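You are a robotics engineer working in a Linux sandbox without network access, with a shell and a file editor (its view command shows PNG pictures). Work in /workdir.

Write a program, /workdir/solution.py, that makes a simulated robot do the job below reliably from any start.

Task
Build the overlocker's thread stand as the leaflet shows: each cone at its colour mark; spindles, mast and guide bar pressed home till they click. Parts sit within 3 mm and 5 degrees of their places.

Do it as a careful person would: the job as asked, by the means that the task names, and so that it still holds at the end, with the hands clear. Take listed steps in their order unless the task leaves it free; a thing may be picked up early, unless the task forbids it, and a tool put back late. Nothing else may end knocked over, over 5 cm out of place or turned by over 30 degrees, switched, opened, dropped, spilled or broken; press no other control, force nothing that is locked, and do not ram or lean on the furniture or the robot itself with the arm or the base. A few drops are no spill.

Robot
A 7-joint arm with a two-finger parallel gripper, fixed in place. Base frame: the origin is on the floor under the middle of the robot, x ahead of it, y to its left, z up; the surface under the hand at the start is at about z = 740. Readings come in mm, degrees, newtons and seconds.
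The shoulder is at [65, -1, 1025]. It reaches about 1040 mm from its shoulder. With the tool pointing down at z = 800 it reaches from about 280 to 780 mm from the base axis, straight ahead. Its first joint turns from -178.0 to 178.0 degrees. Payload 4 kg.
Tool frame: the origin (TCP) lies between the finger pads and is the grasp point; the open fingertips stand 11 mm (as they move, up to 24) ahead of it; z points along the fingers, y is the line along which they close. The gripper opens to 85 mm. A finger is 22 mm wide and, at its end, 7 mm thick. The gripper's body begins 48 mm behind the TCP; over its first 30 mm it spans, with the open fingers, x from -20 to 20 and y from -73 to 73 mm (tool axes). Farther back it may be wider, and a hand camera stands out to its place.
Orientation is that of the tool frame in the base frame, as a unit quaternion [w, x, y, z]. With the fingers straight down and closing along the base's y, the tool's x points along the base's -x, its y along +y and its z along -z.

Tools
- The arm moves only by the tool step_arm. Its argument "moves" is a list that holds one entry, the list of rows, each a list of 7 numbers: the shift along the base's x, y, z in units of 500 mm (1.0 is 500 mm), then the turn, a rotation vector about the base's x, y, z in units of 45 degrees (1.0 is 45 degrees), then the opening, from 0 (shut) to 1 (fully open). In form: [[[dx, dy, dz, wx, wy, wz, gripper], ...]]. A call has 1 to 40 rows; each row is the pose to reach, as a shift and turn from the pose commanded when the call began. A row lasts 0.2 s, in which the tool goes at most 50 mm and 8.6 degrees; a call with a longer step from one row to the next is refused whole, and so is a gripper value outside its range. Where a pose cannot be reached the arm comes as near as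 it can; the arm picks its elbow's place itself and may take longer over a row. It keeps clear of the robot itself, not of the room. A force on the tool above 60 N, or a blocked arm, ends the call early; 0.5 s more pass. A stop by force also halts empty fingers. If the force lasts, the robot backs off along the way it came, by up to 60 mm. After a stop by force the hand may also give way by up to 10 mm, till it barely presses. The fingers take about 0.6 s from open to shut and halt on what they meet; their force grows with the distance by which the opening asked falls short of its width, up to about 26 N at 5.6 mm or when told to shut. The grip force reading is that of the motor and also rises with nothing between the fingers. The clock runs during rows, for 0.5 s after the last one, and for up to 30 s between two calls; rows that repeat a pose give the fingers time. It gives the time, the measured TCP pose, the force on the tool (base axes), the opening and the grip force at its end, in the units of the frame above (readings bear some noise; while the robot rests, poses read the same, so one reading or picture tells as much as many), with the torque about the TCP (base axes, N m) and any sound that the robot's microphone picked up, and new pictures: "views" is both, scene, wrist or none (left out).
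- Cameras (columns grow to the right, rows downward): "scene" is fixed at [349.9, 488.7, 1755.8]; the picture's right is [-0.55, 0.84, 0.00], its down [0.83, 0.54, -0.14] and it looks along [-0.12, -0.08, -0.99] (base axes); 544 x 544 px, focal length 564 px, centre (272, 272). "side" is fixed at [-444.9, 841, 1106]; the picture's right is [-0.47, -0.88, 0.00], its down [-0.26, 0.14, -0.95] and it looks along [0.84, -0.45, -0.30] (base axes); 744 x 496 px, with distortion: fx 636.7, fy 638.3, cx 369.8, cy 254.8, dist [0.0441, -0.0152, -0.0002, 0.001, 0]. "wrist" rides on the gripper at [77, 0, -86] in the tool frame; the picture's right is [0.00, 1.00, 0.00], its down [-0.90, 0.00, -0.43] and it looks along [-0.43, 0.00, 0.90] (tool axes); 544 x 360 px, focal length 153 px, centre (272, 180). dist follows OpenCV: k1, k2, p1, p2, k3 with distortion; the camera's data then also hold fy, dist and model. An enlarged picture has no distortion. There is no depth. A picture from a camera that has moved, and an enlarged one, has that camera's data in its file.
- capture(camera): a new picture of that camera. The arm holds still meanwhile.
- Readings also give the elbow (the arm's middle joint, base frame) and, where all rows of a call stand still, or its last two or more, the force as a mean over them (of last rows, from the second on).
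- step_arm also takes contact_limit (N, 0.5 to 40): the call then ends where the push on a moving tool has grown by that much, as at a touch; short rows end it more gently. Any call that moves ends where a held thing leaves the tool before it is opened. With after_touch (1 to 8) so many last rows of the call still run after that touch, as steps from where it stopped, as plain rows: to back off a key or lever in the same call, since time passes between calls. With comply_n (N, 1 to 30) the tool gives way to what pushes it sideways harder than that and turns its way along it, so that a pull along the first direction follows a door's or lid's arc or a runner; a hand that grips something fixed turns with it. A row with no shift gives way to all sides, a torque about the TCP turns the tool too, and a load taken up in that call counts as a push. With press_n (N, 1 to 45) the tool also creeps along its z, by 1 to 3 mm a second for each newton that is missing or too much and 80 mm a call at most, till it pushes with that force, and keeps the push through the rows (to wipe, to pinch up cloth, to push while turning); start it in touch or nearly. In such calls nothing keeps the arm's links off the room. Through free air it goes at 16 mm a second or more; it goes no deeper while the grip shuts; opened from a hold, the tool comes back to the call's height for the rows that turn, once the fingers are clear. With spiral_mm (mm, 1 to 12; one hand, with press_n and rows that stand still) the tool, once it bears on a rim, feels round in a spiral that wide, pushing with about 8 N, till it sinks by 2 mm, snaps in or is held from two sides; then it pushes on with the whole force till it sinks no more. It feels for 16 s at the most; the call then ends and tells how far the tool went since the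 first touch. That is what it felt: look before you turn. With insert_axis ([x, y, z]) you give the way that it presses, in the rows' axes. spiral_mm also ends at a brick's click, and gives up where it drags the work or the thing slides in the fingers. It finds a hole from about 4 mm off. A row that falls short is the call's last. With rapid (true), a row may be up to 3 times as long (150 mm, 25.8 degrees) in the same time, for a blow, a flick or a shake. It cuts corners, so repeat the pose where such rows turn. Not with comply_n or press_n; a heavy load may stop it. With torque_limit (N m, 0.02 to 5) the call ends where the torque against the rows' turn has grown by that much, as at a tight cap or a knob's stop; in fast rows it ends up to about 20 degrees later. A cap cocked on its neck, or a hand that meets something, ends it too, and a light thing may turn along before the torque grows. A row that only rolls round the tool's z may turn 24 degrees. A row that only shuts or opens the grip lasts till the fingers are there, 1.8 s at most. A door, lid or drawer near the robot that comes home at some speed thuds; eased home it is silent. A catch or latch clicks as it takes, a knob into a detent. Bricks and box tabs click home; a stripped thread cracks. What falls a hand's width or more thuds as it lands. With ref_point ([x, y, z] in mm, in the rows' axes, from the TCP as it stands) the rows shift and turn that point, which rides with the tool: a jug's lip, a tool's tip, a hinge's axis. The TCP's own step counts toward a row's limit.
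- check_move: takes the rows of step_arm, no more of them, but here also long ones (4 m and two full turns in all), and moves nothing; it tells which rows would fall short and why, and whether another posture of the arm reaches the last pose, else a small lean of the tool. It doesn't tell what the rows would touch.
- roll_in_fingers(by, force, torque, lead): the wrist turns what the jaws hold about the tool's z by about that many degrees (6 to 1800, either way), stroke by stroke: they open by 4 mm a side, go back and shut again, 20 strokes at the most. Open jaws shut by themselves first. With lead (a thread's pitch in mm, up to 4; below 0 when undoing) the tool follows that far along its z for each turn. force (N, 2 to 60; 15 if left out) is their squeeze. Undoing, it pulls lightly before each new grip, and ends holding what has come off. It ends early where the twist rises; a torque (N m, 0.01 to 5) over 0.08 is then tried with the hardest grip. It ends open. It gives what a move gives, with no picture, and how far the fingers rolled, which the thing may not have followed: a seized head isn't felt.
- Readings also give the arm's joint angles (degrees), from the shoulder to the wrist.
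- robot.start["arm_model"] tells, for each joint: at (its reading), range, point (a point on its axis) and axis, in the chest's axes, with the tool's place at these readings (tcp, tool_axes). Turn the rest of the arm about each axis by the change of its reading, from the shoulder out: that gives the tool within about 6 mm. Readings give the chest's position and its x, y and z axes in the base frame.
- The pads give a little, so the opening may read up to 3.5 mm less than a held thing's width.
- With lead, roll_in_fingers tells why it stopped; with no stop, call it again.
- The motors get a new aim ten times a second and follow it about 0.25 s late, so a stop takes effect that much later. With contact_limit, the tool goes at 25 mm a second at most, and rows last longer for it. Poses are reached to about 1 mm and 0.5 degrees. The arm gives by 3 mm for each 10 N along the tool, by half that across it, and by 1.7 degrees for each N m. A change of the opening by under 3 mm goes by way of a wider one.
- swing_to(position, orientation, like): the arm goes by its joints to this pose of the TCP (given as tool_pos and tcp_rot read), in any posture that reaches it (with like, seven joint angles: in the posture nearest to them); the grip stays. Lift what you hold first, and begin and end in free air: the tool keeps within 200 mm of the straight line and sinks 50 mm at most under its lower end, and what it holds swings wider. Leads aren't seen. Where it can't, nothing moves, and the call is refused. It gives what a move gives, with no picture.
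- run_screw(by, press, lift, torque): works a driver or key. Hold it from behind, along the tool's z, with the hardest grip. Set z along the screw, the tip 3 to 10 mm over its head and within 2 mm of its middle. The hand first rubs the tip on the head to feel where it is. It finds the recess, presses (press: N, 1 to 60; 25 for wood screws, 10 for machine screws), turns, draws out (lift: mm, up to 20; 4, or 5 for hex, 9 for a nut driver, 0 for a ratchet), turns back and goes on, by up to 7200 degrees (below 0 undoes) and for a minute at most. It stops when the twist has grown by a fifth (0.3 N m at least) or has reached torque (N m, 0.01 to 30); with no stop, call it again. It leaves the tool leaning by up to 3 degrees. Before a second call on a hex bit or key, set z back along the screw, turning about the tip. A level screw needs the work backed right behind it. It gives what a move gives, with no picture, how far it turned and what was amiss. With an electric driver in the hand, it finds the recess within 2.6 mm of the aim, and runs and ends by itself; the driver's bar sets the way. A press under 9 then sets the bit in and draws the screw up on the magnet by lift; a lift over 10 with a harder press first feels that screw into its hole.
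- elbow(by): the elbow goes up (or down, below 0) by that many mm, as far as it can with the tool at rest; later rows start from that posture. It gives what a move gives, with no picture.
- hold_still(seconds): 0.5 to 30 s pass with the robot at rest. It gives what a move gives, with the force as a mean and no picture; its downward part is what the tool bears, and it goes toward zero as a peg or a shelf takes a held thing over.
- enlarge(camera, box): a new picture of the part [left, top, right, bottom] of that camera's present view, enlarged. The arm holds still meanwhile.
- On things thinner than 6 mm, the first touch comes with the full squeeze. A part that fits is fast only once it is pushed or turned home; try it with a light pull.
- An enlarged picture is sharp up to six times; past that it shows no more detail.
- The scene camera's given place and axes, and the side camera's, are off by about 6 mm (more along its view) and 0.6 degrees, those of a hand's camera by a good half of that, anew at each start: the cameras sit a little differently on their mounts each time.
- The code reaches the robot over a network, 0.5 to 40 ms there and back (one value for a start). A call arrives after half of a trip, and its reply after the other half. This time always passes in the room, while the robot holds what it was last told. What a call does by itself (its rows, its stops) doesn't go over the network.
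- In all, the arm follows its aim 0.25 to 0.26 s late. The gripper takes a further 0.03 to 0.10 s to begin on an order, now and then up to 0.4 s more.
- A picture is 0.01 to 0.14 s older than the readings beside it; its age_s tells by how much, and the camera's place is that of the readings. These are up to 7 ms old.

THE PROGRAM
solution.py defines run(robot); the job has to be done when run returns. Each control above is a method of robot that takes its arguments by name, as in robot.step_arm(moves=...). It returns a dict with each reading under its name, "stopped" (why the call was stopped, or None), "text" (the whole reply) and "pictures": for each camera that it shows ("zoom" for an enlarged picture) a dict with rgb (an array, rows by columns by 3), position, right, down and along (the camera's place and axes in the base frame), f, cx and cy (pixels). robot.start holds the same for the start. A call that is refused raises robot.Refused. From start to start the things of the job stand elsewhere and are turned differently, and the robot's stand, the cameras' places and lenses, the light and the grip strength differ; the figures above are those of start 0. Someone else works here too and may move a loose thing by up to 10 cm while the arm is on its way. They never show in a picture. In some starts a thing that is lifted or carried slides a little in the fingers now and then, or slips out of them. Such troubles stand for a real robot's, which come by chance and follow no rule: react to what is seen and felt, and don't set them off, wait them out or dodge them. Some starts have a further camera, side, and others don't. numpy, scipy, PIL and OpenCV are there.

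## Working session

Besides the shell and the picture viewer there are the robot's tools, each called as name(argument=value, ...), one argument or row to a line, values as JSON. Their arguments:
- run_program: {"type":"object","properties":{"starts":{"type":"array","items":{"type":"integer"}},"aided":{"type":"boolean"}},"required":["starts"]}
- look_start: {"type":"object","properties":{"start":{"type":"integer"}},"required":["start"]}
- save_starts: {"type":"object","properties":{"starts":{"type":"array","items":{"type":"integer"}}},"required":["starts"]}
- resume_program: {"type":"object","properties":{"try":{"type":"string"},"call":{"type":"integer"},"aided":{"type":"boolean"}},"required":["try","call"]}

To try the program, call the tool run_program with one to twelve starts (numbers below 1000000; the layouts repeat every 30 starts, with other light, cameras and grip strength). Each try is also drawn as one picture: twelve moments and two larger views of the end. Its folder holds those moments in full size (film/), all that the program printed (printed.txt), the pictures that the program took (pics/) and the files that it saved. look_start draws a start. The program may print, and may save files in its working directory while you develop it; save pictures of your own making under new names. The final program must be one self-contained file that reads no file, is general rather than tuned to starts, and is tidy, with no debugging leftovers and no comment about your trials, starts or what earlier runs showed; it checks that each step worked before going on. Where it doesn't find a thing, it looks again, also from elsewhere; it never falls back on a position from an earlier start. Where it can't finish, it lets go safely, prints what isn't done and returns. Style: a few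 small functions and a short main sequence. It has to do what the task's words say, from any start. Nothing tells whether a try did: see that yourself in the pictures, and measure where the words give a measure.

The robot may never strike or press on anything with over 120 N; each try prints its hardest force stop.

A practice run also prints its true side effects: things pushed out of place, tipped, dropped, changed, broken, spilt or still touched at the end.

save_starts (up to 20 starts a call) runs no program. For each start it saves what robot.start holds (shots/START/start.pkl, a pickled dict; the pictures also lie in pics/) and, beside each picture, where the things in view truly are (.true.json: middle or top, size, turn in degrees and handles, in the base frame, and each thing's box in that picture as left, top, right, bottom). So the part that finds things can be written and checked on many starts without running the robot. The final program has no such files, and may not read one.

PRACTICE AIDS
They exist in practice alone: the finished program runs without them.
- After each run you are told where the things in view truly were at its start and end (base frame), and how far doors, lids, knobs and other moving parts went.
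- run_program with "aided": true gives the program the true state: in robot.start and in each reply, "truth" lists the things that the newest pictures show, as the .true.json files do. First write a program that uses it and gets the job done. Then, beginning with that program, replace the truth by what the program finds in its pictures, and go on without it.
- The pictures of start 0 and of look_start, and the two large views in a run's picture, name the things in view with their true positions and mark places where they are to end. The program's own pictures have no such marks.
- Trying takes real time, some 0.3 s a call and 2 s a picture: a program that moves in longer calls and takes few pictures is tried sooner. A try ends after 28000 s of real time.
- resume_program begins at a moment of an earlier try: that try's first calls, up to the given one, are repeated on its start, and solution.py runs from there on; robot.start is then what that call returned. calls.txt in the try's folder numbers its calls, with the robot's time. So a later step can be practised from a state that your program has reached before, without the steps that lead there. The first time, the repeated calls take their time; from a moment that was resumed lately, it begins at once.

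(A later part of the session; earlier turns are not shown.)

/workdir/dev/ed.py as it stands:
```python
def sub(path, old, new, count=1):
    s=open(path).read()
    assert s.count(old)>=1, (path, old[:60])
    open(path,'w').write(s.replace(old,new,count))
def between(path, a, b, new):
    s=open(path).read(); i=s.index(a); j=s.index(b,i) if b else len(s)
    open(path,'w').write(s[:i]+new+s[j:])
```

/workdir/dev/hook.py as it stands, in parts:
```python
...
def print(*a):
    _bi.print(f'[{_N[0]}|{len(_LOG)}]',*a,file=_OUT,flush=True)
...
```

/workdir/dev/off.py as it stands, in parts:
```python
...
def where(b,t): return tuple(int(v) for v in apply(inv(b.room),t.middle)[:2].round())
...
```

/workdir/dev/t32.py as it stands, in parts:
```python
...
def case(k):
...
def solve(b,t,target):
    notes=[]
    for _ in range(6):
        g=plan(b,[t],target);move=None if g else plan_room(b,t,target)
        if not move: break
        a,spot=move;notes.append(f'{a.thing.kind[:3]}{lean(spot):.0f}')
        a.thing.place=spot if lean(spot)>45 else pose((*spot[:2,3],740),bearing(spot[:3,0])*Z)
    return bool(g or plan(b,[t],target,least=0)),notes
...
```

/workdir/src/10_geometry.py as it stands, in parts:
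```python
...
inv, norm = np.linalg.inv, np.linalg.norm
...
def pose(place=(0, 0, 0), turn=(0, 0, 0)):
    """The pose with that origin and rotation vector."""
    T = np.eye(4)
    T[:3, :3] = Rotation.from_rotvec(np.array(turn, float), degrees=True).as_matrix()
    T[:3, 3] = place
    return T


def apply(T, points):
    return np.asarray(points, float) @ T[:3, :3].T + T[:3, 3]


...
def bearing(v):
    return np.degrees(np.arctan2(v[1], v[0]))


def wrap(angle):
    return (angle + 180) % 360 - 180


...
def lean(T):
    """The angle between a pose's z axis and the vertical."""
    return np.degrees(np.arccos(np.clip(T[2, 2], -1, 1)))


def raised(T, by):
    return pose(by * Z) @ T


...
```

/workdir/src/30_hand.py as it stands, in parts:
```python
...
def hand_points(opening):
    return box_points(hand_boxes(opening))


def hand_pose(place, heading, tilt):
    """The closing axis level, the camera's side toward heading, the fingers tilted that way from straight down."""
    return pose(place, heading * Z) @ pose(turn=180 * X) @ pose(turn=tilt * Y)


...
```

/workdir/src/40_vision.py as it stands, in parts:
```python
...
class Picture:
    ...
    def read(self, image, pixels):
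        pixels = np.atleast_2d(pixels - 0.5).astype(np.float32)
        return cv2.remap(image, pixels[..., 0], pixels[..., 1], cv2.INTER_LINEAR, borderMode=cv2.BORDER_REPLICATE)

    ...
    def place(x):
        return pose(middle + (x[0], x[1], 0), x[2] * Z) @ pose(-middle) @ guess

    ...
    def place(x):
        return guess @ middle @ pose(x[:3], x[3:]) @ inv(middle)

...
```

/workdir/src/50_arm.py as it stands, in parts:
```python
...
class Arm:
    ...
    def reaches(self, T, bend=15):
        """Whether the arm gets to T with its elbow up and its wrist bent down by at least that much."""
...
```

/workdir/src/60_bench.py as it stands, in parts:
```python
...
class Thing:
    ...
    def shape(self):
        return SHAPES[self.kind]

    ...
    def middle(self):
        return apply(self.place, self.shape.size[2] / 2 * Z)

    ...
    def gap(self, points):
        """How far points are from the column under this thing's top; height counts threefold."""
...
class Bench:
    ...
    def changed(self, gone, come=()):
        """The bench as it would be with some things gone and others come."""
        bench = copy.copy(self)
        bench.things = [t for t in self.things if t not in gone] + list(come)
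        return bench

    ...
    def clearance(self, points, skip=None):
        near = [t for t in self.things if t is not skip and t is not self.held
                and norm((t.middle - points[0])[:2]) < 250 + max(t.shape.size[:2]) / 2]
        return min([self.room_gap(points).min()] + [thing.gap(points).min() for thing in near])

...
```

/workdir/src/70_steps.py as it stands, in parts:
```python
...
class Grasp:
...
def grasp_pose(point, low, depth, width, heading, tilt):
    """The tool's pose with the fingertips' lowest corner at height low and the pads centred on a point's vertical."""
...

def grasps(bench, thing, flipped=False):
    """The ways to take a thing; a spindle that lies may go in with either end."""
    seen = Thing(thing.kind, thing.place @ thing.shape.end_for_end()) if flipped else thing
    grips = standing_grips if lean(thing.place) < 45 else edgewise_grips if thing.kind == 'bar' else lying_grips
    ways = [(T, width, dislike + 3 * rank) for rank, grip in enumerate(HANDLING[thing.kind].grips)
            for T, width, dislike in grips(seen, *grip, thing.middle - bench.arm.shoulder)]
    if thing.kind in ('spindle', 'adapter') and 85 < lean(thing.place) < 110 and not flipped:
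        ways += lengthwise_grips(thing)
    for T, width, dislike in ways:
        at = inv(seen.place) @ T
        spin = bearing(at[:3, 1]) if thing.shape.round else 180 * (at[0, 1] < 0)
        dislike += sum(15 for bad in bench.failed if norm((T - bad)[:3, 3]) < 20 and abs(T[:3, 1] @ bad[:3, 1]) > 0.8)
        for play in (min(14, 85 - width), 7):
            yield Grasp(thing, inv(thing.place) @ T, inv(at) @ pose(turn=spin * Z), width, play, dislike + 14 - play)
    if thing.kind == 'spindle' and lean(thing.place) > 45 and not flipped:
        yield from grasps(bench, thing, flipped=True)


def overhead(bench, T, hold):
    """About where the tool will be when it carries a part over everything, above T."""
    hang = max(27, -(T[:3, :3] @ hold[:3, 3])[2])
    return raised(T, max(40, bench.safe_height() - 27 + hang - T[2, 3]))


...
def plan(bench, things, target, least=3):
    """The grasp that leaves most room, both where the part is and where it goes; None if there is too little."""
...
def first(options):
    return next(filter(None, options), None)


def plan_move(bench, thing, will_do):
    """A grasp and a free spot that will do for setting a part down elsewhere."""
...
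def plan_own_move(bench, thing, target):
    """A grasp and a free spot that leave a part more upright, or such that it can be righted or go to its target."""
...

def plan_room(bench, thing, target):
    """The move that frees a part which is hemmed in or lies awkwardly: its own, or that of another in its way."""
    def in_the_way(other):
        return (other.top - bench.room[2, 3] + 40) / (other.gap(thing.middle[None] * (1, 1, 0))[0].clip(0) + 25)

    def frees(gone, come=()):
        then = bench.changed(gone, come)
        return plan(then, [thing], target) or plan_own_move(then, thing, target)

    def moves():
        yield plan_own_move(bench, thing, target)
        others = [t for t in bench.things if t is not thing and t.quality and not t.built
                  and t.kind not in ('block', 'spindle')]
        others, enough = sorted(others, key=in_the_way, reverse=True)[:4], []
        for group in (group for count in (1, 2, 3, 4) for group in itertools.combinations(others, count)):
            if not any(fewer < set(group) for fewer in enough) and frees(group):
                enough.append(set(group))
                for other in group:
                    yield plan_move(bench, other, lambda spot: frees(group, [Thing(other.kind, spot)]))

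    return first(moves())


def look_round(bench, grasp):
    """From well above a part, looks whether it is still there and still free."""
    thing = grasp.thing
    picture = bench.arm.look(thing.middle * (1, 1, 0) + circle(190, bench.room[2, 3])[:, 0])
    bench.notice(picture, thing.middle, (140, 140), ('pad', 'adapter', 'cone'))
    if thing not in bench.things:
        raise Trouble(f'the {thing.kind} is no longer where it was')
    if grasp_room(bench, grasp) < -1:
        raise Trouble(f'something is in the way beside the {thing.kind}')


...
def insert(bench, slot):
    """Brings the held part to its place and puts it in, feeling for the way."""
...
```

```bash
cd /workdir && cp -r src dev/src_036 && python3 - <<'E'
import sys; sys.path.insert(0,'dev')
from ed import *
f='src/70_steps.py'
sub(f,'''def overhead(bench''','''def pinches(bench, thing):
    """The ways to get a lying part between the fingers at all, however askew; the deepest first."""
    skin, (width, _, length) = apply(thing.place, thing.shape.skin()), thing.shape.size
    headings = bearing(thing.place[:3, 2]) + np.array(sorted(range(0, 360, 15), key=lambda a: abs(wrap(4 * a))))
    for sink, share, heading in itertools.product((0.3, 0.1, -0.04), (0.5, 0.25, 0.75), headings):
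        point = apply(thing.place, share * length * Z)
        along, across, _ = apply(inv(hand_pose(point, heading, 0)), skin).T
        across = across[abs(along) < 22]
        opening = 2 * round(np.ptp(across) / 2 + 3)
        for tilt, inset in itertools.product((0, 20, -15, 40), (0, -8.5, 8.5)) if opening <= 85 else ():
            T = grasp_pose(point, point[2] - sink * width, max(sink * width, 0) + 2, width, heading, tilt)
            T = T @ pose((inset, (across.min() + across.max()) / 2, 0))
            if not (tilt and inset or has_failed(bench, T)):
                yield Grasp(thing, inv(thing.place) @ T, None, width, opening - width, 0)


def overhead(bench''')
sub(f,'''def grasps(bench''','''def has_failed(bench, T):
    """How often a grasp much like this one did not work out."""
    return sum(norm((T - bad)[:3, 3]) < 20 and abs(T[:3, 1] @ bad[:3, 1]) > 0.8 for bad in bench.failed)


def grasps(bench''')
between(f,"        dislike += sum(15","        for play in","        dislike += 15 * has_failed(bench, T)\n")
sub(f,'''def plan_room(''','''def plan_drag(bench, thing):
    """A pinch and a place for sliding a lying part away from what cannot be moved, and toward the table's middle."""
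    skin = apply(thing.place, thing.shape.skin())
    fixed = bench.changed([t for t in bench.things if not t.built and t.kind != 'block'])

    def merit(shift):
        away = norm((thing.middle + shift - apply(bench.base.place, -120 * Y))[:2])
        return min(fixed.clearance((skin + shift) * (1, 1, 0) + (bench.room[2, 3] + 10) * Z), 25) - 0.15 * away

    def is_free(points, shift, least):
        return all(bench.clearance(points + share * shift, thing) > least for share in (1, 0.67, 0.33))

    shifts = [apply(pose(turn=turn * Z), by * X) for turn in range(0, 360, 30) for by in (15, 30, 60)]
    shifts = [s for s in sorted(shifts, key=merit, reverse=True) if merit(s) > merit(0) + 4 and is_free(skin, s, -3)]
    for pinch in pinches(bench, thing) if shifts and lean(thing.place) > 45 else ():
        if all(bench.arm.reaches(raised(pinch.tool, by)) for by in (0, 160)):
            hand = apply(pinch.tool, np.vstack([hand_points(pinch.width + pinch.play - by) for by in (0, 8)]))
            for shift in shifts if bench.clearance(hand, thing) > 1.5 else ():
                if is_free(hand, shift, 1.5) and bench.arm.reaches(pose(shift) @ pinch.tool):
                    return pinch, pose(shift) @ thing.place
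    return None


def plan_room(''')
between(f,"def plan_room(","def look_round",'''def plan_room(bench, thing, target, rough=False):
    """The move that frees a part which is hemmed in or lies awkwardly: its own, or that of another in its way."""
    def in_the_way(other):
        return (other.top - bench.room[2, 3] + 40) / (other.gap(thing.middle[None] * (1, 1, 0))[0].clip(0) + 25)

    def own_move(then):
        return plan_drag(then, thing) if rough else plan_own_move(then, thing, target)

    def frees(gone, come=()):
        then = bench.changed(gone, come)
        return plan(then, [thing], target) or own_move(then)

    def moves():
        yield own_move(bench)
        others = [t for t in bench.things if t is not thing and t.quality and not t.built
                  and t.kind not in ('block', 'spindle')]
        others, enough = sorted(others, key=in_the_way, reverse=True)[:4], []
        for group in (group for count in (1, 2, 3, 4) for group in itertools.combinations(others, count)):
            if not any(fewer < set(group) for fewer in enough) and frees(group):
                enough.append(set(group))
                for other in group:
                    yield plan_move(bench, other, lambda spot: frees(group, [Thing(other.kind, spot)]))

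    return first(moves())


''')
E
cd dev; python3 - <<'E'
s=open('t32.py').read()
s=s.replace("else plan_room(b,t,target)","else plan_room(b,t,target) or plan_room(b,t,target,True)").replace("{lean(spot):.0f}')","{lean(spot):.0f}'+'D'*(a.hold is None))").replace("range(6)","range(8)")
open('t32.py','w').write(s)
E
cat > t33.py <<'E'
import sys
ks=[int(a) for a in sys.argv[1:]];sys.argv=['','0','adapter,cone' if ks[0]<1000 else 'spindle,pad','0']
from t32 import *
for k in ks:
    i,b,t,target=case(k);w=where(b,t);az=round(bearing((inv(b.room)@t.place)[:3,2]));t0=time.time();ok,notes=solve(b,t,target)
    print(k,'L',i,t.kind,w,az,'ok' if ok else 'FAIL',notes,round(time.time()-t0),flush=True)
E
export OMP_NUM_THREADS=1 OPENBLAS_NUM_THREADS=1; (timeout 570 python3 t33.py 1 3 4 13 24 27 29 54 61 69 79 86 93 109 119 120 122 136 148 152 155 158 167 179 187 190 200 203 > o1.txt 2>&1 & timeout 570 python3 t33.py 1060 1064 1068 1122 1140 1154 1156 1166 > o2.txt 2>&1; wait); cat o1.txt o2.txt
```

```text
1 L 11 cone (69, -139) 9 ok ['con94D'] 5
3 L 19 cone (103, -125) 6 ok ['con94D'] 8
4 L 17 adapter (-168, -100) -38 ok ['ada106D', 'ada30'] 5
13 L 21 cone (-240, 11) 94 ok ['con94D', 'con94'] 1
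24 L 9 adapter (117, -137) 49 ok ['ada106D', 'ada30'] 6
27 L 0 cone (-65, -151) -3 ok ['con94D', 'con94'] 7
29 L 22 cone (179, -58) 84 ok ['con94D', 'con94'] 2
54 L 7 adapter (-243, 5) 24 FAIL ['con0', 'con0', 'ada106D', 'con0', 'ada106D', 'ada106D', 'con0', 'ada106'] 19
61 L 10 cone (-328, 32) 70 FAIL [] 4
69 L 1 cone (-251, -17) 1 FAIL [] 2
79 L 2 cone (-340, 6) 102 ok ['con94D', 'con94'] 1
86 L 22 adapter (-39, -140) 132 ok ['ada106D', 'ada40'] 6
93 L 22 cone (-242, 30) 96 ok ['con94D', 'con94'] 1
109 L 13 cone (-252, -128) 47 ok ['con94D', 'con94'] 1
119 L 10 cone (-234, -73) -1 FAIL [] 1
120 L 7 adapter (78, -134) 141 ok ['ada106D', 'ada30'] 5
122 L 20 adapter (182, -233) 67 ok ['ada106D', 'ada106', 'ada30'] 7
136 L 23 adapter (176, -119) 153 ok ['ada106D', 'ada106', 'ada30'] 8
148 L 2 adapter (196, -18) 138 ok ['con0', 'ada106D', 'ada106', 'ada30'] 7
152 L 16 adapter (234, -181) -156 ok ['ada106D', 'ada30'] 5
155 L 2 cone (-78, -138) 161 ok ['con94D'] 5
158 L 10 adapter (306, -214) 38 ok ['ada106D', 'ada30'] 3
167 L 18 cone (123, -132) 174 ok ['con94D'] 7
179 L 23 cone (211, -99) 82 ok ['con94D', 'con94'] 1
187 L 13 cone (-304, -167) -131 ok ['con94D'] 1
190 L 7 adapter (-215, -64) 102 ok ['ada106D', 'ada106', 'ada30'] 2
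200 L 0 adapter (25, -146) 130 ok ['ada106D', 'ada30'] 6
203 L 7 cone (-233, -104) -24 ok ['con94D'] 1
1060 L 2 spindle (-121, -116) -176 ok ['spi90D', 'ada0', 'spi90'] 17
1064 L 19 spindle (57, -111) 172 ok ['spi90D'] 11
1068 L 1 spindle (179, -35) 67 ok ['con0', 'spi90D', 'con0'] 69
1122 L 18 spindle (-181, -47) 88 FAIL [] 18
1140 L 20 spindle (275, 42) 21 ok ['spi90D', 'spi90'] 5
1154 L 3 spindle (-117, -26) 174 FAIL [] 53
1156 L 6 spindle (85, -123) -169 ok ['spi90D', 'spi90'] 13
```

```bash
cd /workdir; ls; wc -l src/*; cat final.sh mk.sh; cat src/70_steps.py
```

```text
__pycache__
dev
final.sh
g.sh
h.sh
k.sh
lay.py
mk.sh
pics
runs
shots
solution.py
src
start0
   89 src/10_geometry.py
   98 src/20_shapes.py
   45 src/30_hand.py
  204 src/40_vision.py
  110 src/50_arm.py
  564 src/60_bench.py
  548 src/70_steps.py
   69 src/90_main.py
 1727 total
# builds the final solution.py: the source without its logging lines
cd /workdir; cat src/*.py | grep -v '#dbg' | python3 -c "import sys; print(sys.stdin.read().rstrip())" > ${1:-solution.py}; python3 -m py_compile ${1:-solution.py}; awk 'length>120' ${1:-solution.py}; wc -l ${1:-solution.py}; date
cd /workdir; cat src/*.py $1 dev/hook.py > solution.py; python3 -m py_compile solution.py; date
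# ---------------------------------------------------------------- picking and placing

@dataclass
class Handling:
    grips: tuple        # (the fingertips' height over the part's foot, its width there), the best first
    depth: float        # how far up the finger pads the grip's middle lies
    entry: float        # the foot's height over the table where it first meets what takes it
    seat: float         # the foot's height when the part is home
    clicks: bool = False


SPINDLE_TOP, MAST_TOP = 86, 262
HANDLING = {
    'spindle': Handling(((38, 10), (48, 10), (22, 10), (2, 10)), 15, BASE_TOP, 12, clicks=True),
    'pad': Handling(((1.5, 54),), 6.5, SPINDLE_TOP, BASE_TOP),
    'adapter': Handling(((2, 38),), 11, SPINDLE_TOP, BASE_TOP + 8),
    'cone': Handling(((58, 44), (68, 43), (78, 41), (35, 48)), 8, SPINDLE_TOP, BASE_TOP + 8),
    'mast': Handling(((170, 14), (120, 14), (70, 14), (225, 14), (20, 14)), 5, BASE_TOP, 12, clicks=True),
    'bar': Handling(((11.3, 32),), 7, MAST_TOP, MAST_TOP - 10, clicks=True),
}
# A squat part that is let go with a slight lean rights itself.
SET_DOWN_LEANS = {'spindle': (90,), 'pad': (0, 35), 'adapter': (0, 30, 40, 106), 'cone': (0, 94), 'mast': (90,),
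                  'bar': (0, 30, 40, 90)}
FAR = 870   # beyond this the arm has so few ways to hold its hand that they are tried in finer steps
PRESS = 11
NUDGES = ((0, 0), (0, 0), (0, 1.3), (0, -1.3), (1.3, 0), (-1.3, 0), (0, 2.6), (0, -2.6))


@dataclass
class Grasp:
    thing: Thing
    at: np.ndarray      # the tool's pose in the frame of the part as it was seen
    hold: np.ndarray    # the part's pose in the tool frame, turned as it is to be built in
    width: float
    play: float         # by how much the open fingers are wider than the part
    dislike: float

    @property
    def tool(self):
        return self.thing.place @ self.at


def grasp_pose(point, low, depth, width, heading, tilt):
    """The tool's pose with the fingertips' lowest corner at height low and the pads centred on a point's vertical."""
    t = np.radians(abs(tilt)) + 1e-6
    inset = (min(depth / np.tan(t), 22 / np.cos(t) - depth * np.tan(t)) - depth * np.tan(t)) / 2
    side = 1 if tilt >= 0 else -1
    T = hand_pose((*point[:2], low), heading, tilt) @ pose((11 * side, 0, -fingertip(width)))
    return pose(-side * inset * np.cross(Z, T[:3, 1])) @ T


def standing_grips(thing, height, width, way):
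    """(tool pose, width, dislike) for taking a part that stands about upright, that far from the shoulder."""
    frame = tipped(thing.place[:3, 3], bearing(thing.place[:3, 2]), lean(thing.place))
    frame = frame @ pose(turn=-bearing(frame[:3, 0]) * Z)
    twists = range(-165, 166, 15) if thing.shape.round else bearing(thing.place[:3, 1]) - bearing(way) + np.r_[0, 180]
    choices = set(itertools.product(twists, range(-30, 51, 5)))
    if thing.shape.round and norm(way) > FAR:
        choices |= set(itertools.product(np.arange(-50, 51, 2.5), range(30, 66, 5)))
    for twist, tilt in sorted(choices):
        T = frame @ grasp_pose((0, 0), height, HANDLING[thing.kind].depth, width, bearing(way) + twist, tilt)
        yield T, width, 0.15 * abs(tilt - 15) + 0.03 * abs(wrap(twist))


def lying_grips(thing, height, width, _):
    """(tool pose, width, dislike) for taking a part that lies, with the fingers slanted along its axis."""
    point = apply(thing.place, (height + HANDLING[thing.kind].depth) * Z)
    for heading, tilt in itertools.product(bearing(thing.place[:3, 2]) + np.r_[0, 180], (-30, -20, 0, 15, 30)):
        across = abs(hand_pose(point, heading, tilt)[:3, 1] @ thing.place[:3, :3])
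        width = width if thing.shape.round else thing.shape.size[np.argmax(across)]
        sink = min(10, thing.shape.size[:2].min() / 2 - 1.5)
        yield grasp_pose(point, point[2] - sink, sink + 1.5, width, heading, tilt), width, 0.15 * abs(tilt + 30)


def edgewise_grips(thing, height, width, _):
    """(tool pose, width, dislike) for taking the guide bar by its hub, endwise or across, where it lies on its side."""
    for turn, slant in itertools.product((0, 180), (5, 20, 30)):
        t, heading = np.radians(slant), bearing(thing.place[:3, 2]) + turn
        point = apply(thing.place, (height + 11 / np.cos(t)) * Z)
        yield grasp_pose(point, point[2] - 7.5, 22 * np.sin(t), width, heading, slant if turn else -slant), width, t
        yield grasp_pose(thing.middle, thing.middle[2] - 3, 8, 20, heading + 90, slant - 5), 20, t


def lengthwise_grips(thing):
    """(tool pose, width, dislike) for taking a short part by its two ends, where it lies close along something."""
    (width, _, length), axis = thing.shape.size, thing.place[:3, 2]
    frame = pose(thing.middle, (lean(thing.place) - 90) * unit(np.cross(Z, axis)))
    for side, tilt, inset in itertools.product((-90, 90), (-25, -10, -2, 2, 10, 25), (0.1, 0.35)):
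        T = frame @ hand_pose(-min(7, width / 2 - 1.5) * Z, bearing(axis) + side, tilt)
        yield T @ pose((np.sign(tilt) * (11 - inset * width), 0, -fingertip(length))), length, 14 - 10 * inset


def has_failed(bench, T):
    """How often a grasp much like this one did not work out."""
    return sum(norm((T - bad)[:3, 3]) < 20 and abs(T[:3, 1] @ bad[:3, 1]) > 0.8 for bad in bench.failed)


def grasps(bench, thing, flipped=False):
    """The ways to take a thing; a spindle that lies may go in with either end."""
    seen = Thing(thing.kind, thing.place @ thing.shape.end_for_end()) if flipped else thing
    grips = standing_grips if lean(thing.place) < 45 else edgewise_grips if thing.kind == 'bar' else lying_grips
    ways = [(T, width, dislike + 3 * rank) for rank, grip in enumerate(HANDLING[thing.kind].grips)
            for T, width, dislike in grips(seen, *grip, thing.middle - bench.arm.shoulder)]
    if thing.kind in ('spindle', 'adapter') and 85 < lean(thing.place) < 110 and not flipped:
        ways += lengthwise_grips(thing)
    for T, width, dislike in ways:
        at = inv(seen.place) @ T
        spin = bearing(at[:3, 1]) if thing.shape.round else 180 * (at[0, 1] < 0)
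        dislike += 15 * has_failed(bench, T)
        for play in (min(14, 85 - width), 7):
            yield Grasp(thing, inv(thing.place) @ T, inv(at) @ pose(turn=spin * Z), width, play, dislike + 14 - play)
    if thing.kind == 'spindle' and lean(thing.place) > 45 and not flipped:
        yield from grasps(bench, thing, flipped=True)


def pinches(bench, thing):
    """The ways to get a lying part between the fingers at all, however askew; the deepest first."""
    skin, (width, _, length) = apply(thing.place, thing.shape.skin()), thing.shape.size
    headings = bearing(thing.place[:3, 2]) + np.array(sorted(range(0, 360, 15), key=lambda a: abs(wrap(4 * a))))
    for sink, share, heading in itertools.product((0.3, 0.1, -0.04), (0.5, 0.25, 0.75), headings):
        point = apply(thing.place, share * length * Z)
        along, across, _ = apply(inv(hand_pose(point, heading, 0)), skin).T
        across = across[abs(along) < 22]
        opening = 2 * round(np.ptp(across) / 2 + 3)
        for tilt, inset in itertools.product((0, 20, -15, 40), (0, -8.5, 8.5)) if opening <= 85 else ():
            T = grasp_pose(point, point[2] - sink * width, max(sink * width, 0) + 2, width, heading, tilt)
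            T = T @ pose((inset, (across.min() + across.max()) / 2, 0))
            if not (tilt and inset or has_failed(bench, T)):
                yield Grasp(thing, inv(thing.place) @ T, None, width, opening - width, 0)


def overhead(bench, T, hold):
    """About where the tool will be when it carries a part over everything, above T."""
    hang = max(27, -(T[:3, :3] @ hold[:3, 3])[2])
    return raised(T, max(40, bench.safe_height() - 27 + hang - T[2, 3]))


def strain(bench, T, hold):
    """How much the arm dislikes working at T: a straight or upturned wrist is a last resort."""
    ends = T, overhead(bench, T, hold)
    return next((cost for bend, cost in ((15, 0), (-60, 20 * (lean(T) > 125)))
                 if all(bench.arm.reaches(end, bend) for end in ends)), np.inf)


def best_placing(bench, thing, hold, width, target):
    """(merit, the hand's clearance, the part's turn) for the best way to bring a held part to a target pose."""
    options = []
    for turn in np.arange(-165, 181, 15) if thing.shape.round else (0, 180):
        T = target @ pose(turn=turn * Z) @ inv(hold)
        cost = strain(bench, T, hold) if -35 < hand_tilt(T) < 75 and abs(T[2, 1]) < 0.3 else np.inf
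        if cost < np.inf:
            room = bench.clearance(apply(T, hand_points(width + 7)), thing)
            options.append((min(room, 10) - 30 * (room < 0) - 0.02 * abs(turn) - cost, room, turn))
    return max(options, default=(-99, -99, 0))


def grasp_room(bench, grasp):
    return bench.clearance(apply(grasp.tool, hand_points(grasp.width + grasp.play)), grasp.thing)


def plan(bench, things, target, least=3):
    """The grasp that leaves most room, both where the part is and where it goes; None if there is too little."""
    best, merit, placings = None, -np.inf, {}
    for grasp in (g for thing in things for g in sorted(grasps(bench, thing), key=lambda g: g.dislike)):
        cost = grasp.dislike + (strain(bench, grasp.tool, grasp.hold) if 20 - grasp.dislike > merit else 0)
        room = grasp_room(bench, grasp) if 20 - cost > merit else least
        if room > least:
            key = tuple(grasp.hold.round(1).flat)
            if key not in placings:
                placings[key] = best_placing(bench, grasp.thing, grasp.hold, grasp.width, target)
            if placings[key][1] > least and min(room, 10) + placings[key][0] - cost > merit:
                best, merit = grasp, min(room, 10) + placings[key][0] - cost
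    return best


def first(options):
    return next(filter(None, options), None)


def plan_move(bench, thing, will_do):
    """A grasp and a free spot that will do for setting a part down elsewhere."""
    if any(strain(bench, g.tool, g.hold) < np.inf and grasp_room(bench, g) > 3 for g in grasps(bench, thing)):
        for angle in SET_DOWN_LEANS[thing.kind]:
            for spot in bench.free_spots(thing, angle) if angle < lean(thing.place) + 30 else []:
                grasp = plan(bench, [thing], spot)
                if grasp and will_do(spot):
                    return grasp, spot
    return None


def plan_own_move(bench, thing, target):
    """A grasp and a free spot that leave a part more upright, or such that it can be righted or go to its target."""
    def is_righted(spot):
        return lean(spot) < lean(thing.place) - 30

    def leads_on(spot):
        then, moved = bench.changed([thing]), Thing(thing.kind, spot)
        return plan(then, [moved], target) or lean(spot) > 45 and plan_move(then, moved, is_righted)

    return plan_move(bench, thing, lambda spot: is_righted(spot) or leads_on(spot))


def plan_drag(bench, thing):
    """A pinch and a place for sliding a lying part away from what cannot be moved, and toward the table's middle."""
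    skin = apply(thing.place, thing.shape.skin())
    fixed = bench.changed([t for t in bench.things if not t.built and t.kind != 'block'])

    def merit(shift):
        away = norm((thing.middle + shift - apply(bench.base.place, -120 * Y))[:2])
        return min(fixed.clearance((skin + shift) * (1, 1, 0) + (bench.room[2, 3] + 10) * Z), 25) - 0.15 * away

    def is_free(points, shift, least):
        return all(bench.clearance(points + share * shift, thing) > least for share in (1, 0.67, 0.33))

    shifts = [apply(pose(turn=turn * Z), by * X) for turn in range(0, 360, 30) for by in (15, 30, 60)]
    shifts = [s for s in sorted(shifts, key=merit, reverse=True) if merit(s) > merit(0) + 4 and is_free(skin, s, -3)]
    for pinch in pinches(bench, thing) if shifts and lean(thing.place) > 45 else ():
        if all(bench.arm.reaches(raised(pinch.tool, by)) for by in (0, 160)):
            hand = apply(pinch.tool, np.vstack([hand_points(pinch.width + pinch.play - by) for by in (0, 8)]))
            for shift in shifts if bench.clearance(hand, thing) > 1.5 else ():
                if is_free(hand, shift, 1.5) and bench.arm.reaches(pose(shift) @ pinch.tool):
                    return pinch, pose(shift) @ thing.place
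    return None


def plan_room(bench, thing, target, rough=False):
    """The move that frees a part which is hemmed in or lies awkwardly: its own, or that of another in its way."""
    def in_the_way(other):
        return (other.top - bench.room[2, 3] + 40) / (other.gap(thing.middle[None] * (1, 1, 0))[0].clip(0) + 25)

    def own_move(then):
        return plan_drag(then, thing) if rough else plan_own_move(then, thing, target)

    def frees(gone, come=()):
        then = bench.changed(gone, come)
        return plan(then, [thing], target) or own_move(then)

    def moves():
        yield own_move(bench)
        others = [t for t in bench.things if t is not thing and t.quality and not t.built
                  and t.kind not in ('block', 'spindle')]
        others, enough = sorted(others, key=in_the_way, reverse=True)[:4], []
        for group in (group for count in (1, 2, 3, 4) for group in itertools.combinations(others, count)):
            if not any(fewer < set(group) for fewer in enough) and frees(group):
                enough.append(set(group))
                for other in group:
                    yield plan_move(bench, other, lambda spot: frees(group, [Thing(other.kind, spot)]))

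    return first(moves())


def look_round(bench, grasp):
    """From well above a part, looks whether it is still there and still free."""
    thing = grasp.thing
    picture = bench.arm.look(thing.middle * (1, 1, 0) + circle(190, bench.room[2, 3])[:, 0])
    bench.notice(picture, thing.middle, (140, 140), ('pad', 'adapter', 'cone'))
    if thing not in bench.things:
        raise Trouble(f'the {thing.kind} is no longer where it was')
    if grasp_room(bench, grasp) < -1:
        raise Trouble(f'something is in the way beside the {thing.kind}')


def aim_at(bench, thing):
    """From just above a part, measures its place, or that of the block in which it stands."""
    guide = (thing.kind == 'spindle' and not thing.astray and first(bench.of('block'))) or thing
    along, before = [t for t in bench.of('spindle') if guide is not thing and not t.astray], guide.place
    picture = bench.arm.look(apply(guide.place, guide.shape.corners() + 15 * np.sign(guide.shape.corners() - Z)))
    seen = bench.see_again(picture, guide)
    print('  aim', thing.kind, round(guide.quality, 2), (guide.place - before)[:3, 3])  #dbg
    for spindle in along:
        spindle.place, spindle.quality = guide.place @ inv(before) @ spindle.place, guide.quality
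    if not seen:
        raise Trouble(f'the {thing.kind} is no longer where it was')


def pick(bench, grasp):
    """Takes up a part; one that has fallen into its hole is pressed home there instead."""
    arm, thing = bench.arm, grasp.thing
    over = thing.top - grasp.tool[2, 3] + 32
    bench.straighten_arm()
    arm.opening = grasp.width + grasp.play
    print('  pick', thing.kind, apply(inv(bench.base.place), thing.middle), 'tilt', round(hand_tilt(grasp.tool)), 'twist', round(arm.twist(grasp.tool)), 'w', grasp.width, grasp.play, 'room', round(grasp_room(bench, grasp)))  #dbg
    bench.travel(raised(grasp.tool, max(over + 25, bench.safe_height() - grasp.tool[2, 3])))
    look_round(bench, grasp)
    bench.travel(raised(grasp.tool, over + 25))
    aim_at(bench, thing)
    arm.settle(raised(grasp.tool, over))
    thing.quality = 0
    if arm.follow([raised(arm.aim, grasp.tool[2, 3] - arm.tool[2, 3])], contact_limit=5):
        bench.failed.append(grasp.tool)
        raise Trouble(f'the fingers met something beside the {thing.kind}')
    arm.settle(grasp.tool)
    arm.grip(0)
    print('  gripped', arm.width, arm.force, arm.reply['grasp_force'], arm.reply['joint angles'])  #dbg
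    if thing.kind == 'mast' and abs(arm.width - (24 - grasp.width)) < 2:    # it lies on its other face
        grasp.width, grasp.hold = 24 - grasp.width, grasp.hold @ pose(turn=90 * Z)
    bench.grasp = grasp
    check_grip(bench)
    bench.held, bench.hold = thing, inv(arm.tool) @ grasp.tool @ grasp.hold
    bench.things.remove(thing)
    socket = bench.socket(thing) if HANDLING[thing.kind].clicks else None
    if socket is not None and seat(bench, arm.tool) == 'home':
        thing.place, thing.built = socket, True
        let_go(bench)
    else:
        arm.follow([raised(arm.aim, 25)], step=8)
        check_grip(bench)


def check_grip(bench):
    if not -5.5 < bench.arm.width - bench.grasp.width < 3.5:
        raise Trouble(f'the {bench.grasp.thing.kind} is not firmly in the fingers')


def measure_hold(bench):
    """Looks how the part sits in the fingers; if it isn't as it was, tries the ways it can have slid."""
    arm, shape = bench.arm, bench.held.shape
    check_grip(bench)
    frame = apply(arm.tool @ bench.hold, shape.corners() + 8 * np.sign(shape.corners() - Z))
    picture = arm.look(frame)

    def refit(hold):
        x, quality, shown = fit([picture], shape, lambda x, p: (p.camera, arm.tool @ pose(x[:3], x[3:]) @ hold),
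                                (2, 1, 2, 0.5, 1.5, 0.5), 3)
        hold = pose(x[:3], x[3:]) @ hold
        slide = arm.tool @ hold @ inv(bench.hold) - arm.tool
        doubt = (norm(slide[:3, 3] * (60 / bench.grasp.width, 60 / bench.grasp.width, 1))
                 + 3 * norm(rotvec(hold @ inv(bench.hold))))
        return quality * min(1, shown / 0.4) - 0.004 * doubt, hold

    quality, hold = refit(bench.hold)
    first = quality  #dbg
    if quality < 0.76:
        picture, down = arm.look(np.vstack([frame, frame - 30 * Z])), -arm.tool[2, :3]
        slides = itertools.product(np.arange(-5, 31, 2.5), (-4, 0, 4), (-10, -4, 0, 4, 10))
        quality, hold = max((refit(pose(fall * down + side * np.cross(Y, down) + 15 * Z, pitch * Y) @ pose(-15 * Z)
                                   @ bench.hold) for fall, side, pitch in slides), key=lambda attempt: attempt[0])
    E = hold @ inv(bench.hold)  #dbg
    print('  hold', E[:3, 3], rotvec(E), round(first, 2), round(quality, 2), arm.width, 'SLID' * bool(norm(E[:3, 3]) > 3))  #dbg
    if quality < 0.5:
        raise Trouble(f'it is not clear how the {bench.held.kind} sits in the fingers')
    bench.hold = hold


def foot_height(bench):
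    return (bench.arm.tool @ bench.hold)[2, 3] - bench.room[2, 3]


def lower(bench):
    """Lowers the held part till it meets something, slowly at the way in and at the seat."""
    arm, how, now = bench.arm, HANDLING[bench.held.kind], foot_height(bench)
    heights = np.r_[how.entry + 3:how.entry - 6:-1.3, how.entry - 6:how.seat + 3:-5, how.seat + 3:how.seat - 8:-1.3]
    arm.follow([raised(arm.aim, height - now) for height in heights if height < now], contact_limit=4)
    print('  down', (inv(bench.base.place) @ arm.tool @ bench.hold)[:3, 3], arm.force)  #dbg
    check_grip(bench)


def press(bench, goal):
    """Presses the held part down till it clicks or sinks, keeping the yielding arm over the goal, and eases off."""
    arm, start, eased = bench.arm, foot_height(bench), bench.arm.aim
    for _ in range(16):
        if arm.clicked or foot_height(bench) < start - 4:
            break
        if norm(arm.force) > PRESS:
            arm.follow([eased] * 3, step=3)
            break
        arm.follow([pose(0.6 * (goal - arm.tool)[:3, 3] * (1, 1, 0) - 1.4 * Z) @ arm.aim])
    print('  press', _, (inv(bench.base.place) @ arm.tool @ bench.hold)[:3, 3], arm.force)  #dbg
    check_grip(bench)


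def seat(bench, goal):
    """Lowers and presses the held part, and lifts it out again unless it went home: 'home', 'loose' or 'missed'."""
    arm, how = bench.arm, HANDLING[bench.held.kind]

    def is_deep():
        return foot_height(bench) < how.seat + 2.5

    def is_home():
        return arm.clicked if how.clicks else is_deep()

    arm.clicked = False
    for _ in range(3):
        lower(bench)
        met = foot_height(bench)
        if not is_home():
            press(bench, goal)
        if is_home():
            return 'home'
        if foot_height(bench) > met - 4:
            break
    deep = is_deep()
    held_fast = arm.follow([raised(arm.aim, how.entry + 10 - foot_height(bench))], step=3, contact_limit=6)
    if how.entry == BASE_TOP and 1.5 < abs(met - how.entry) < 5:
        sight = (bench.hold - arm.mount)[:3, 3]
        bench.hold = pose(sight * (how.entry - met) / (arm.tool[2, :3] @ sight)) @ bench.hold
    return 'home' if held_fast and (deep or arm.clicked) else 'loose' if deep else 'missed'


def insert(bench, slot):
    """Brings the held part to its place and puts it in, feeling for the way."""
    arm, thing, grasp = bench.arm, bench.held, bench.grasp
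    how, outcomes = HANDLING[thing.kind], []

    def placing():
        _, room, turn = best_placing(bench, thing, bench.hold, grasp.width, bench.seat(thing.kind, slot))
        if room < -1:
            raise Trouble(f'the hand has no room to put the {thing.kind} in')
        return turn

    def at(height, x=0, y=0):
        return bench.base.place @ pose((slot + x, y, height), turn * Z) @ inv(bench.hold)

    plain = {'spindle': (np.sign(slot) * 87 - slot, 0), 'mast': (0, -20)}.get(thing.kind, (0, 0))
    turn = placing()
    bench.travel(overhead(bench, at(how.entry, 0, -100), bench.hold))
    bench.find_base()
    bench.travel(at(how.entry + 30, *plain))
    print('  joints', arm.reply['joint angles'], 'turn', turn)  #dbg
    for nudge in NUDGES:
        measure_hold(bench)
        placing()
        arm.follow([at(how.entry + 30), at(how.entry + 10)])
        if not bench.check_base(slot, 0.6):
            raise Trouble('the base is no longer where it was')
        arm.settle(at(how.entry + 4, *nudge))
        outcomes.append(seat(bench, at(how.seat, *nudge)))
        if 'home' in outcomes:
            thing.place = bench.seat(thing.kind, slot)
            return
        arm.follow([at(how.entry + 30), at(how.entry + 30, *plain)])
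        if outcomes.count('loose') == 2 and lean(thing.place) > 45:
            bench.hold, grasp.hold = (hold @ thing.shape.end_for_end() for hold in (bench.hold, grasp.hold))
            raise Trouble(f'this end of the {thing.kind} does not click')
    raise Trouble(f'the {thing.kind} does not go in')


def set_down(bench, place):
    """Lowers the held part to a pose on the table till it touches, and lets go."""
    arm, thing = bench.arm, bench.held
    bench.travel(raised(place, 45) @ inv(bench.hold))
    with contextlib.suppress(Trouble):
        measure_hold(bench)
    arm.settle(raised(place, 45) @ inv(bench.hold))
    arm.follow([raised(arm.aim, -60)], step=4, contact_limit=4)
    print('  set down', thing.kind, thing.shape.bottom(arm.tool @ bench.hold) - bench.room[2, 3])  #dbg
    thing.place = place
    let_go(bench)


def let_go(bench):
    """Opens the fingers a little and lifts them clear of the part."""
    arm, thing = bench.arm, bench.held
    arm.follow([arm.tool])
    if lean(thing.place) > 45 and thing.shape.round:
        arm.grip(arm.width + 3.5)
        arm.call('hold_still', seconds=2)    # it comes to rest between the fingers instead of rolling off
    arm.grip(arm.width + 8)
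    bench.things.append(thing)
    bench.held, thing.quality = None, 1
    arm.follow([raised(arm.aim, max(30, thing.top + 45 - arm.tool[2, 3]))], step=15)


def sits_at(thing, place):
    off = inv(place) @ thing.place
    return norm(off[:2, 3]) < 3 and abs(off[2, 3]) < 5 and lean(off) < 5


def is_seen_in_place(bench, thing):
    picture = bench.arm.look(apply(thing.place, thing.shape.corners() * 1.15))
    place, quality = fit_free([picture], thing.shape, thing.place, 1.5, 3)
    print('  seat', (inv(thing.place) @ place)[:3, 3], round(lean(place), 1), round(quality, 2))  #dbg
    return quality > 0.55 and sits_at(thing, place)


def fetch(bench, wanted):
    """Takes up a part so that it can go to its place; first makes room for that if need be."""
    for _ in range(4):
        things = bench.find(wanted)
        grasp = plan(bench, [t for t in things if t.astray], wanted.place) or plan(bench, things, wanted.place)
        move = None if grasp else first(plan_room(bench, thing, wanted.place) for thing in things)
        if not move:
            break
        aside, spot = move
        print('  ASIDE', aside.thing.kind, aside.thing.colour, apply(inv(bench.base.place), spot[:3, 3]), round(lean(spot)), round(bearing((inv(bench.base.place) @ spot)[:3, 2])))  #dbg
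        pick(bench, aside)
        if aside.thing.built:
            return aside.thing
        set_down(bench, spot @ pose(turn=best_placing(bench, aside.thing, bench.hold, aside.width, spot)[2] * Z))
        if aside.thing in things:
            aside.thing.quality = 0
    grasp = grasp or plan(bench, things, wanted.place, least=0)
    if not grasp:
        raise Trouble(f'the hand has no room to take the {wanted.kind}')
    pick(bench, grasp)
    return grasp.thing


def is_done(bench, kind, slot):
    return any(sits_at(t, bench.seat(kind, slot)) for t in bench.of(kind, built=True))


def build_in(bench, kind, slot, colour):
    """One step of the leaflet: a part goes to its place, and is heard or seen to be there."""
    print('STEP', (kind, slot, colour), ' '.join(f'{t.kind[:2]}{t.colour if t.colour is not None else ""}{"" if t.quality else "?"}' for t in sorted(bench.things, key=lambda t: t.kind) if not t.built))  #dbg
    wanted, clicks = Thing(kind, bench.seat(kind, slot), colour=colour), HANDLING[kind].clicks
    while not is_done(bench, kind, slot):
        thing = next((t for t in bench.find(wanted) if not clicks and sits_at(t, wanted.place)), None)
        if not thing:
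            thing = fetch(bench, wanted)
            if thing.built:
                continue
            insert(bench, slot)
            let_go(bench)
            if not clicks and not is_seen_in_place(bench, thing):
                thing.quality = 0
                raise Trouble(f'the {kind} is not seen in its place')
        thing.place, thing.built = bench.seat(kind, slot), True


def is_entered(bench):
    """Whether the held part is already in its hole or on its post."""
    foot, kind = bench.arm.tool @ bench.hold, bench.held.kind
    return foot_height(bench) < HANDLING[kind].entry and any(norm((foot - T)[:2, 3]) < 15 for T in bench.seats(kind))


def recover(bench):
    """Gets the hand empty and clear after a mishap: a part stays where it has entered, or goes back to where it was."""
    arm, thing = bench.arm, bench.held
    print('  recover', arm.width, apply(inv(bench.base.place), arm.tool[:3, 3]), arm.reply['stopped'])  #dbg
    for post in bench.of('spindle', built=True) + bench.of('mast', built=True):
        if arm.popped and norm((post.place - arm.tool)[:2, 3]) < 35:
            post.built, post.quality, post.astray = False, 0, True
    arm.popped = False
    if thing and arm.opening == 0 and not is_entered(bench):
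        bench.failed.append(bench.grasp.tool)
        if arm.cramped:
            bench.straighten_arm()
        set_down(bench, bench.grasp.tool @ bench.grasp.hold)
    elif thing:
        thing.place, thing.astray, bench.held = pose((*arm.tool[:2, 3], bench.room[2, 3])), True, None
        bench.things.append(thing)
    if arm.opening == 0:
        arm.grip(max(arm.width, bench.grasp.width) + 8)
    arm.follow([raised(arm.aim, max(0, bench.safe_height() - arm.aim[2, 3]))], step=15)
    arm.grip(85)
```

```bash
cd /workdir; cat src/10_geometry.py src/9*.py src/8*.py
```

```text
"""Builds the overlocker's thread stand: spindles, felt pads, adapters, cones, mast, guide bar.

Lengths are in mm, angles in degrees, poses are 4 x 4 matrices in the robot's base frame.
Parts are found by matching the edges of their shapes in the hand camera's pictures.
"""
import contextlib
import copy
import functools
import itertools
from dataclasses import dataclass

import cv2
import numpy as np
from scipy import fft, ndimage
from scipy.spatial.transform import Rotation

TABLE = 740
X, Y, Z = np.eye(3)
inv, norm = np.linalg.inv, np.linalg.norm


class Trouble(Exception):
    """A step did not work out."""


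class Lost(Trouble):
    """A part was searched for from all sides, in vain."""


# ---------------------------------------------------------------- geometry

def pose(place=(0, 0, 0), turn=(0, 0, 0)):
    """The pose with that origin and rotation vector."""
    T = np.eye(4)
    T[:3, :3] = Rotation.from_rotvec(np.array(turn, float), degrees=True).as_matrix()
    T[:3, 3] = place
    return T


def apply(T, points):
    return np.asarray(points, float) @ T[:3, :3].T + T[:3, 3]


def rotvec(T):
    return Rotation.from_matrix(T[:3, :3]).as_rotvec(degrees=True)


def bearing(v):
    return np.degrees(np.arctan2(v[1], v[0]))


def wrap(angle):
    return (angle + 180) % 360 - 180


def unit(v):
    return v / np.maximum(norm(v, axis=-1, keepdims=True), 1e-9)


def lean(T):
    """The angle between a pose's z axis and the vertical."""
    return np.degrees(np.arccos(np.clip(T[2, 2], -1, 1)))


def raised(T, by):
    return pose(by * Z) @ T


def tipped(place, toward, angle):
    """The pose whose z axis leans by that angle toward a bearing, with its x axis level."""
    return pose(place, (toward - 90) * Z) @ pose(turn=-angle * X)


def in_steps(poses, step):
    """The straight way from pose to pose in short steps, without the first pose."""
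    path = []
    for last, T in itertools.pairwise(poses):
        shift, turn = T[:3, 3] - last[:3, 3], rotvec(T @ inv(last))
        count = int(max(norm(shift) / step, norm(turn) / 7)) + 1
        for k in range(1, count + 1):
            path.append(pose(turn=turn * k / count) @ last)
            path[-1][:3, 3] = last[:3, 3] + shift * k / count
    return path


def distinct(poses):
    return poses[:1] + [T for before, T in itertools.pairwise(poses) if abs(T - before).max() > 1e-3]


# ---------------------------------------------------------------- the job

STEPS = [(kind, slot, mark if kind == 'cone' else None) for kind in ('spindle', 'pad', 'adapter', 'cone')
         for mark, slot in enumerate(HOLES)] + [('mast', 0, None), ('bar', 0, None)]


def persist(action, tries, remedy=None):
    """Does something; after a mishap, applies the remedy and tries again."""
    for attempt in range(tries):
        try:
            if attempt and remedy:
                remedy()
            return action()
        except Trouble as trouble:
            print('TROUBLE', trouble)  #dbg
            if attempt == tries - 1 or isinstance(trouble, Lost):
                raise


def survey(bench):
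    bench.untouched = [bench.scan(spot) for spot in bench.survey_spots()]


def in_order(bench, steps):
    """The leaflet's order; of the cones the nearest goes first, so that none is carried over another."""
    way = {t.colour: norm(t.middle - apply(bench.base.place, -100 * Y)) for t in bench.of('cone')}
    return sorted(steps, key=lambda step: (list(HANDLING).index(step[0]), way.get(step[2], 0)))


def inspect(bench):
    """From well clear of the stand, looks whether the cones, and the bar on its mast, are still in place."""
    doubted = bench.of('cone', built=True) + bench.of('bar', built=True)
    for turn in (0, 40, -40):
        if doubted:
            bench.go_look(bench.base.middle + 120 * Z, 330, turn, (45, 40, 50, 35))
            doubted = [t for t in doubted if not is_seen_in_place(bench, t)]
    if doubted:
        raise Trouble('not seen in place: ' + ', '.join(t.kind for t in doubted))


def undone(bench, steps):
    return [step for step in steps if not (bench and is_done(bench, *step[:2]))]


def build(bench, steps):
    for step in undone(bench, steps):
        build_in(bench, *step)


def run(robot):
    arm, bench = Arm(robot), None
    try:
        bench = persist(lambda: set_up(arm), 3)
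        persist(lambda: survey(bench), 3, lambda: recover(bench))
        steps = in_order(bench, STEPS)
        steps = prepare(bench, steps)  #dbg
        for count in range(1, len(steps) + 1):
            persist(lambda: build(bench, steps[:count]), 8, lambda: recover(bench))
        persist(lambda: inspect(bench), 2, lambda: recover(bench))
        print('The thread stand is built.')
    except Trouble as trouble:
        if bench:
            with contextlib.suppress(Trouble):
                persist(lambda: recover(bench), 3)
        left = ', '.join(kind for kind, *_ in undone(bench, STEPS))
        print(f'Stopped: {trouble}. Not done:', left or 'the last check')


def prepare(bench, left): return left  #dbgcat: 'src/8*.py': No such file or directory
```

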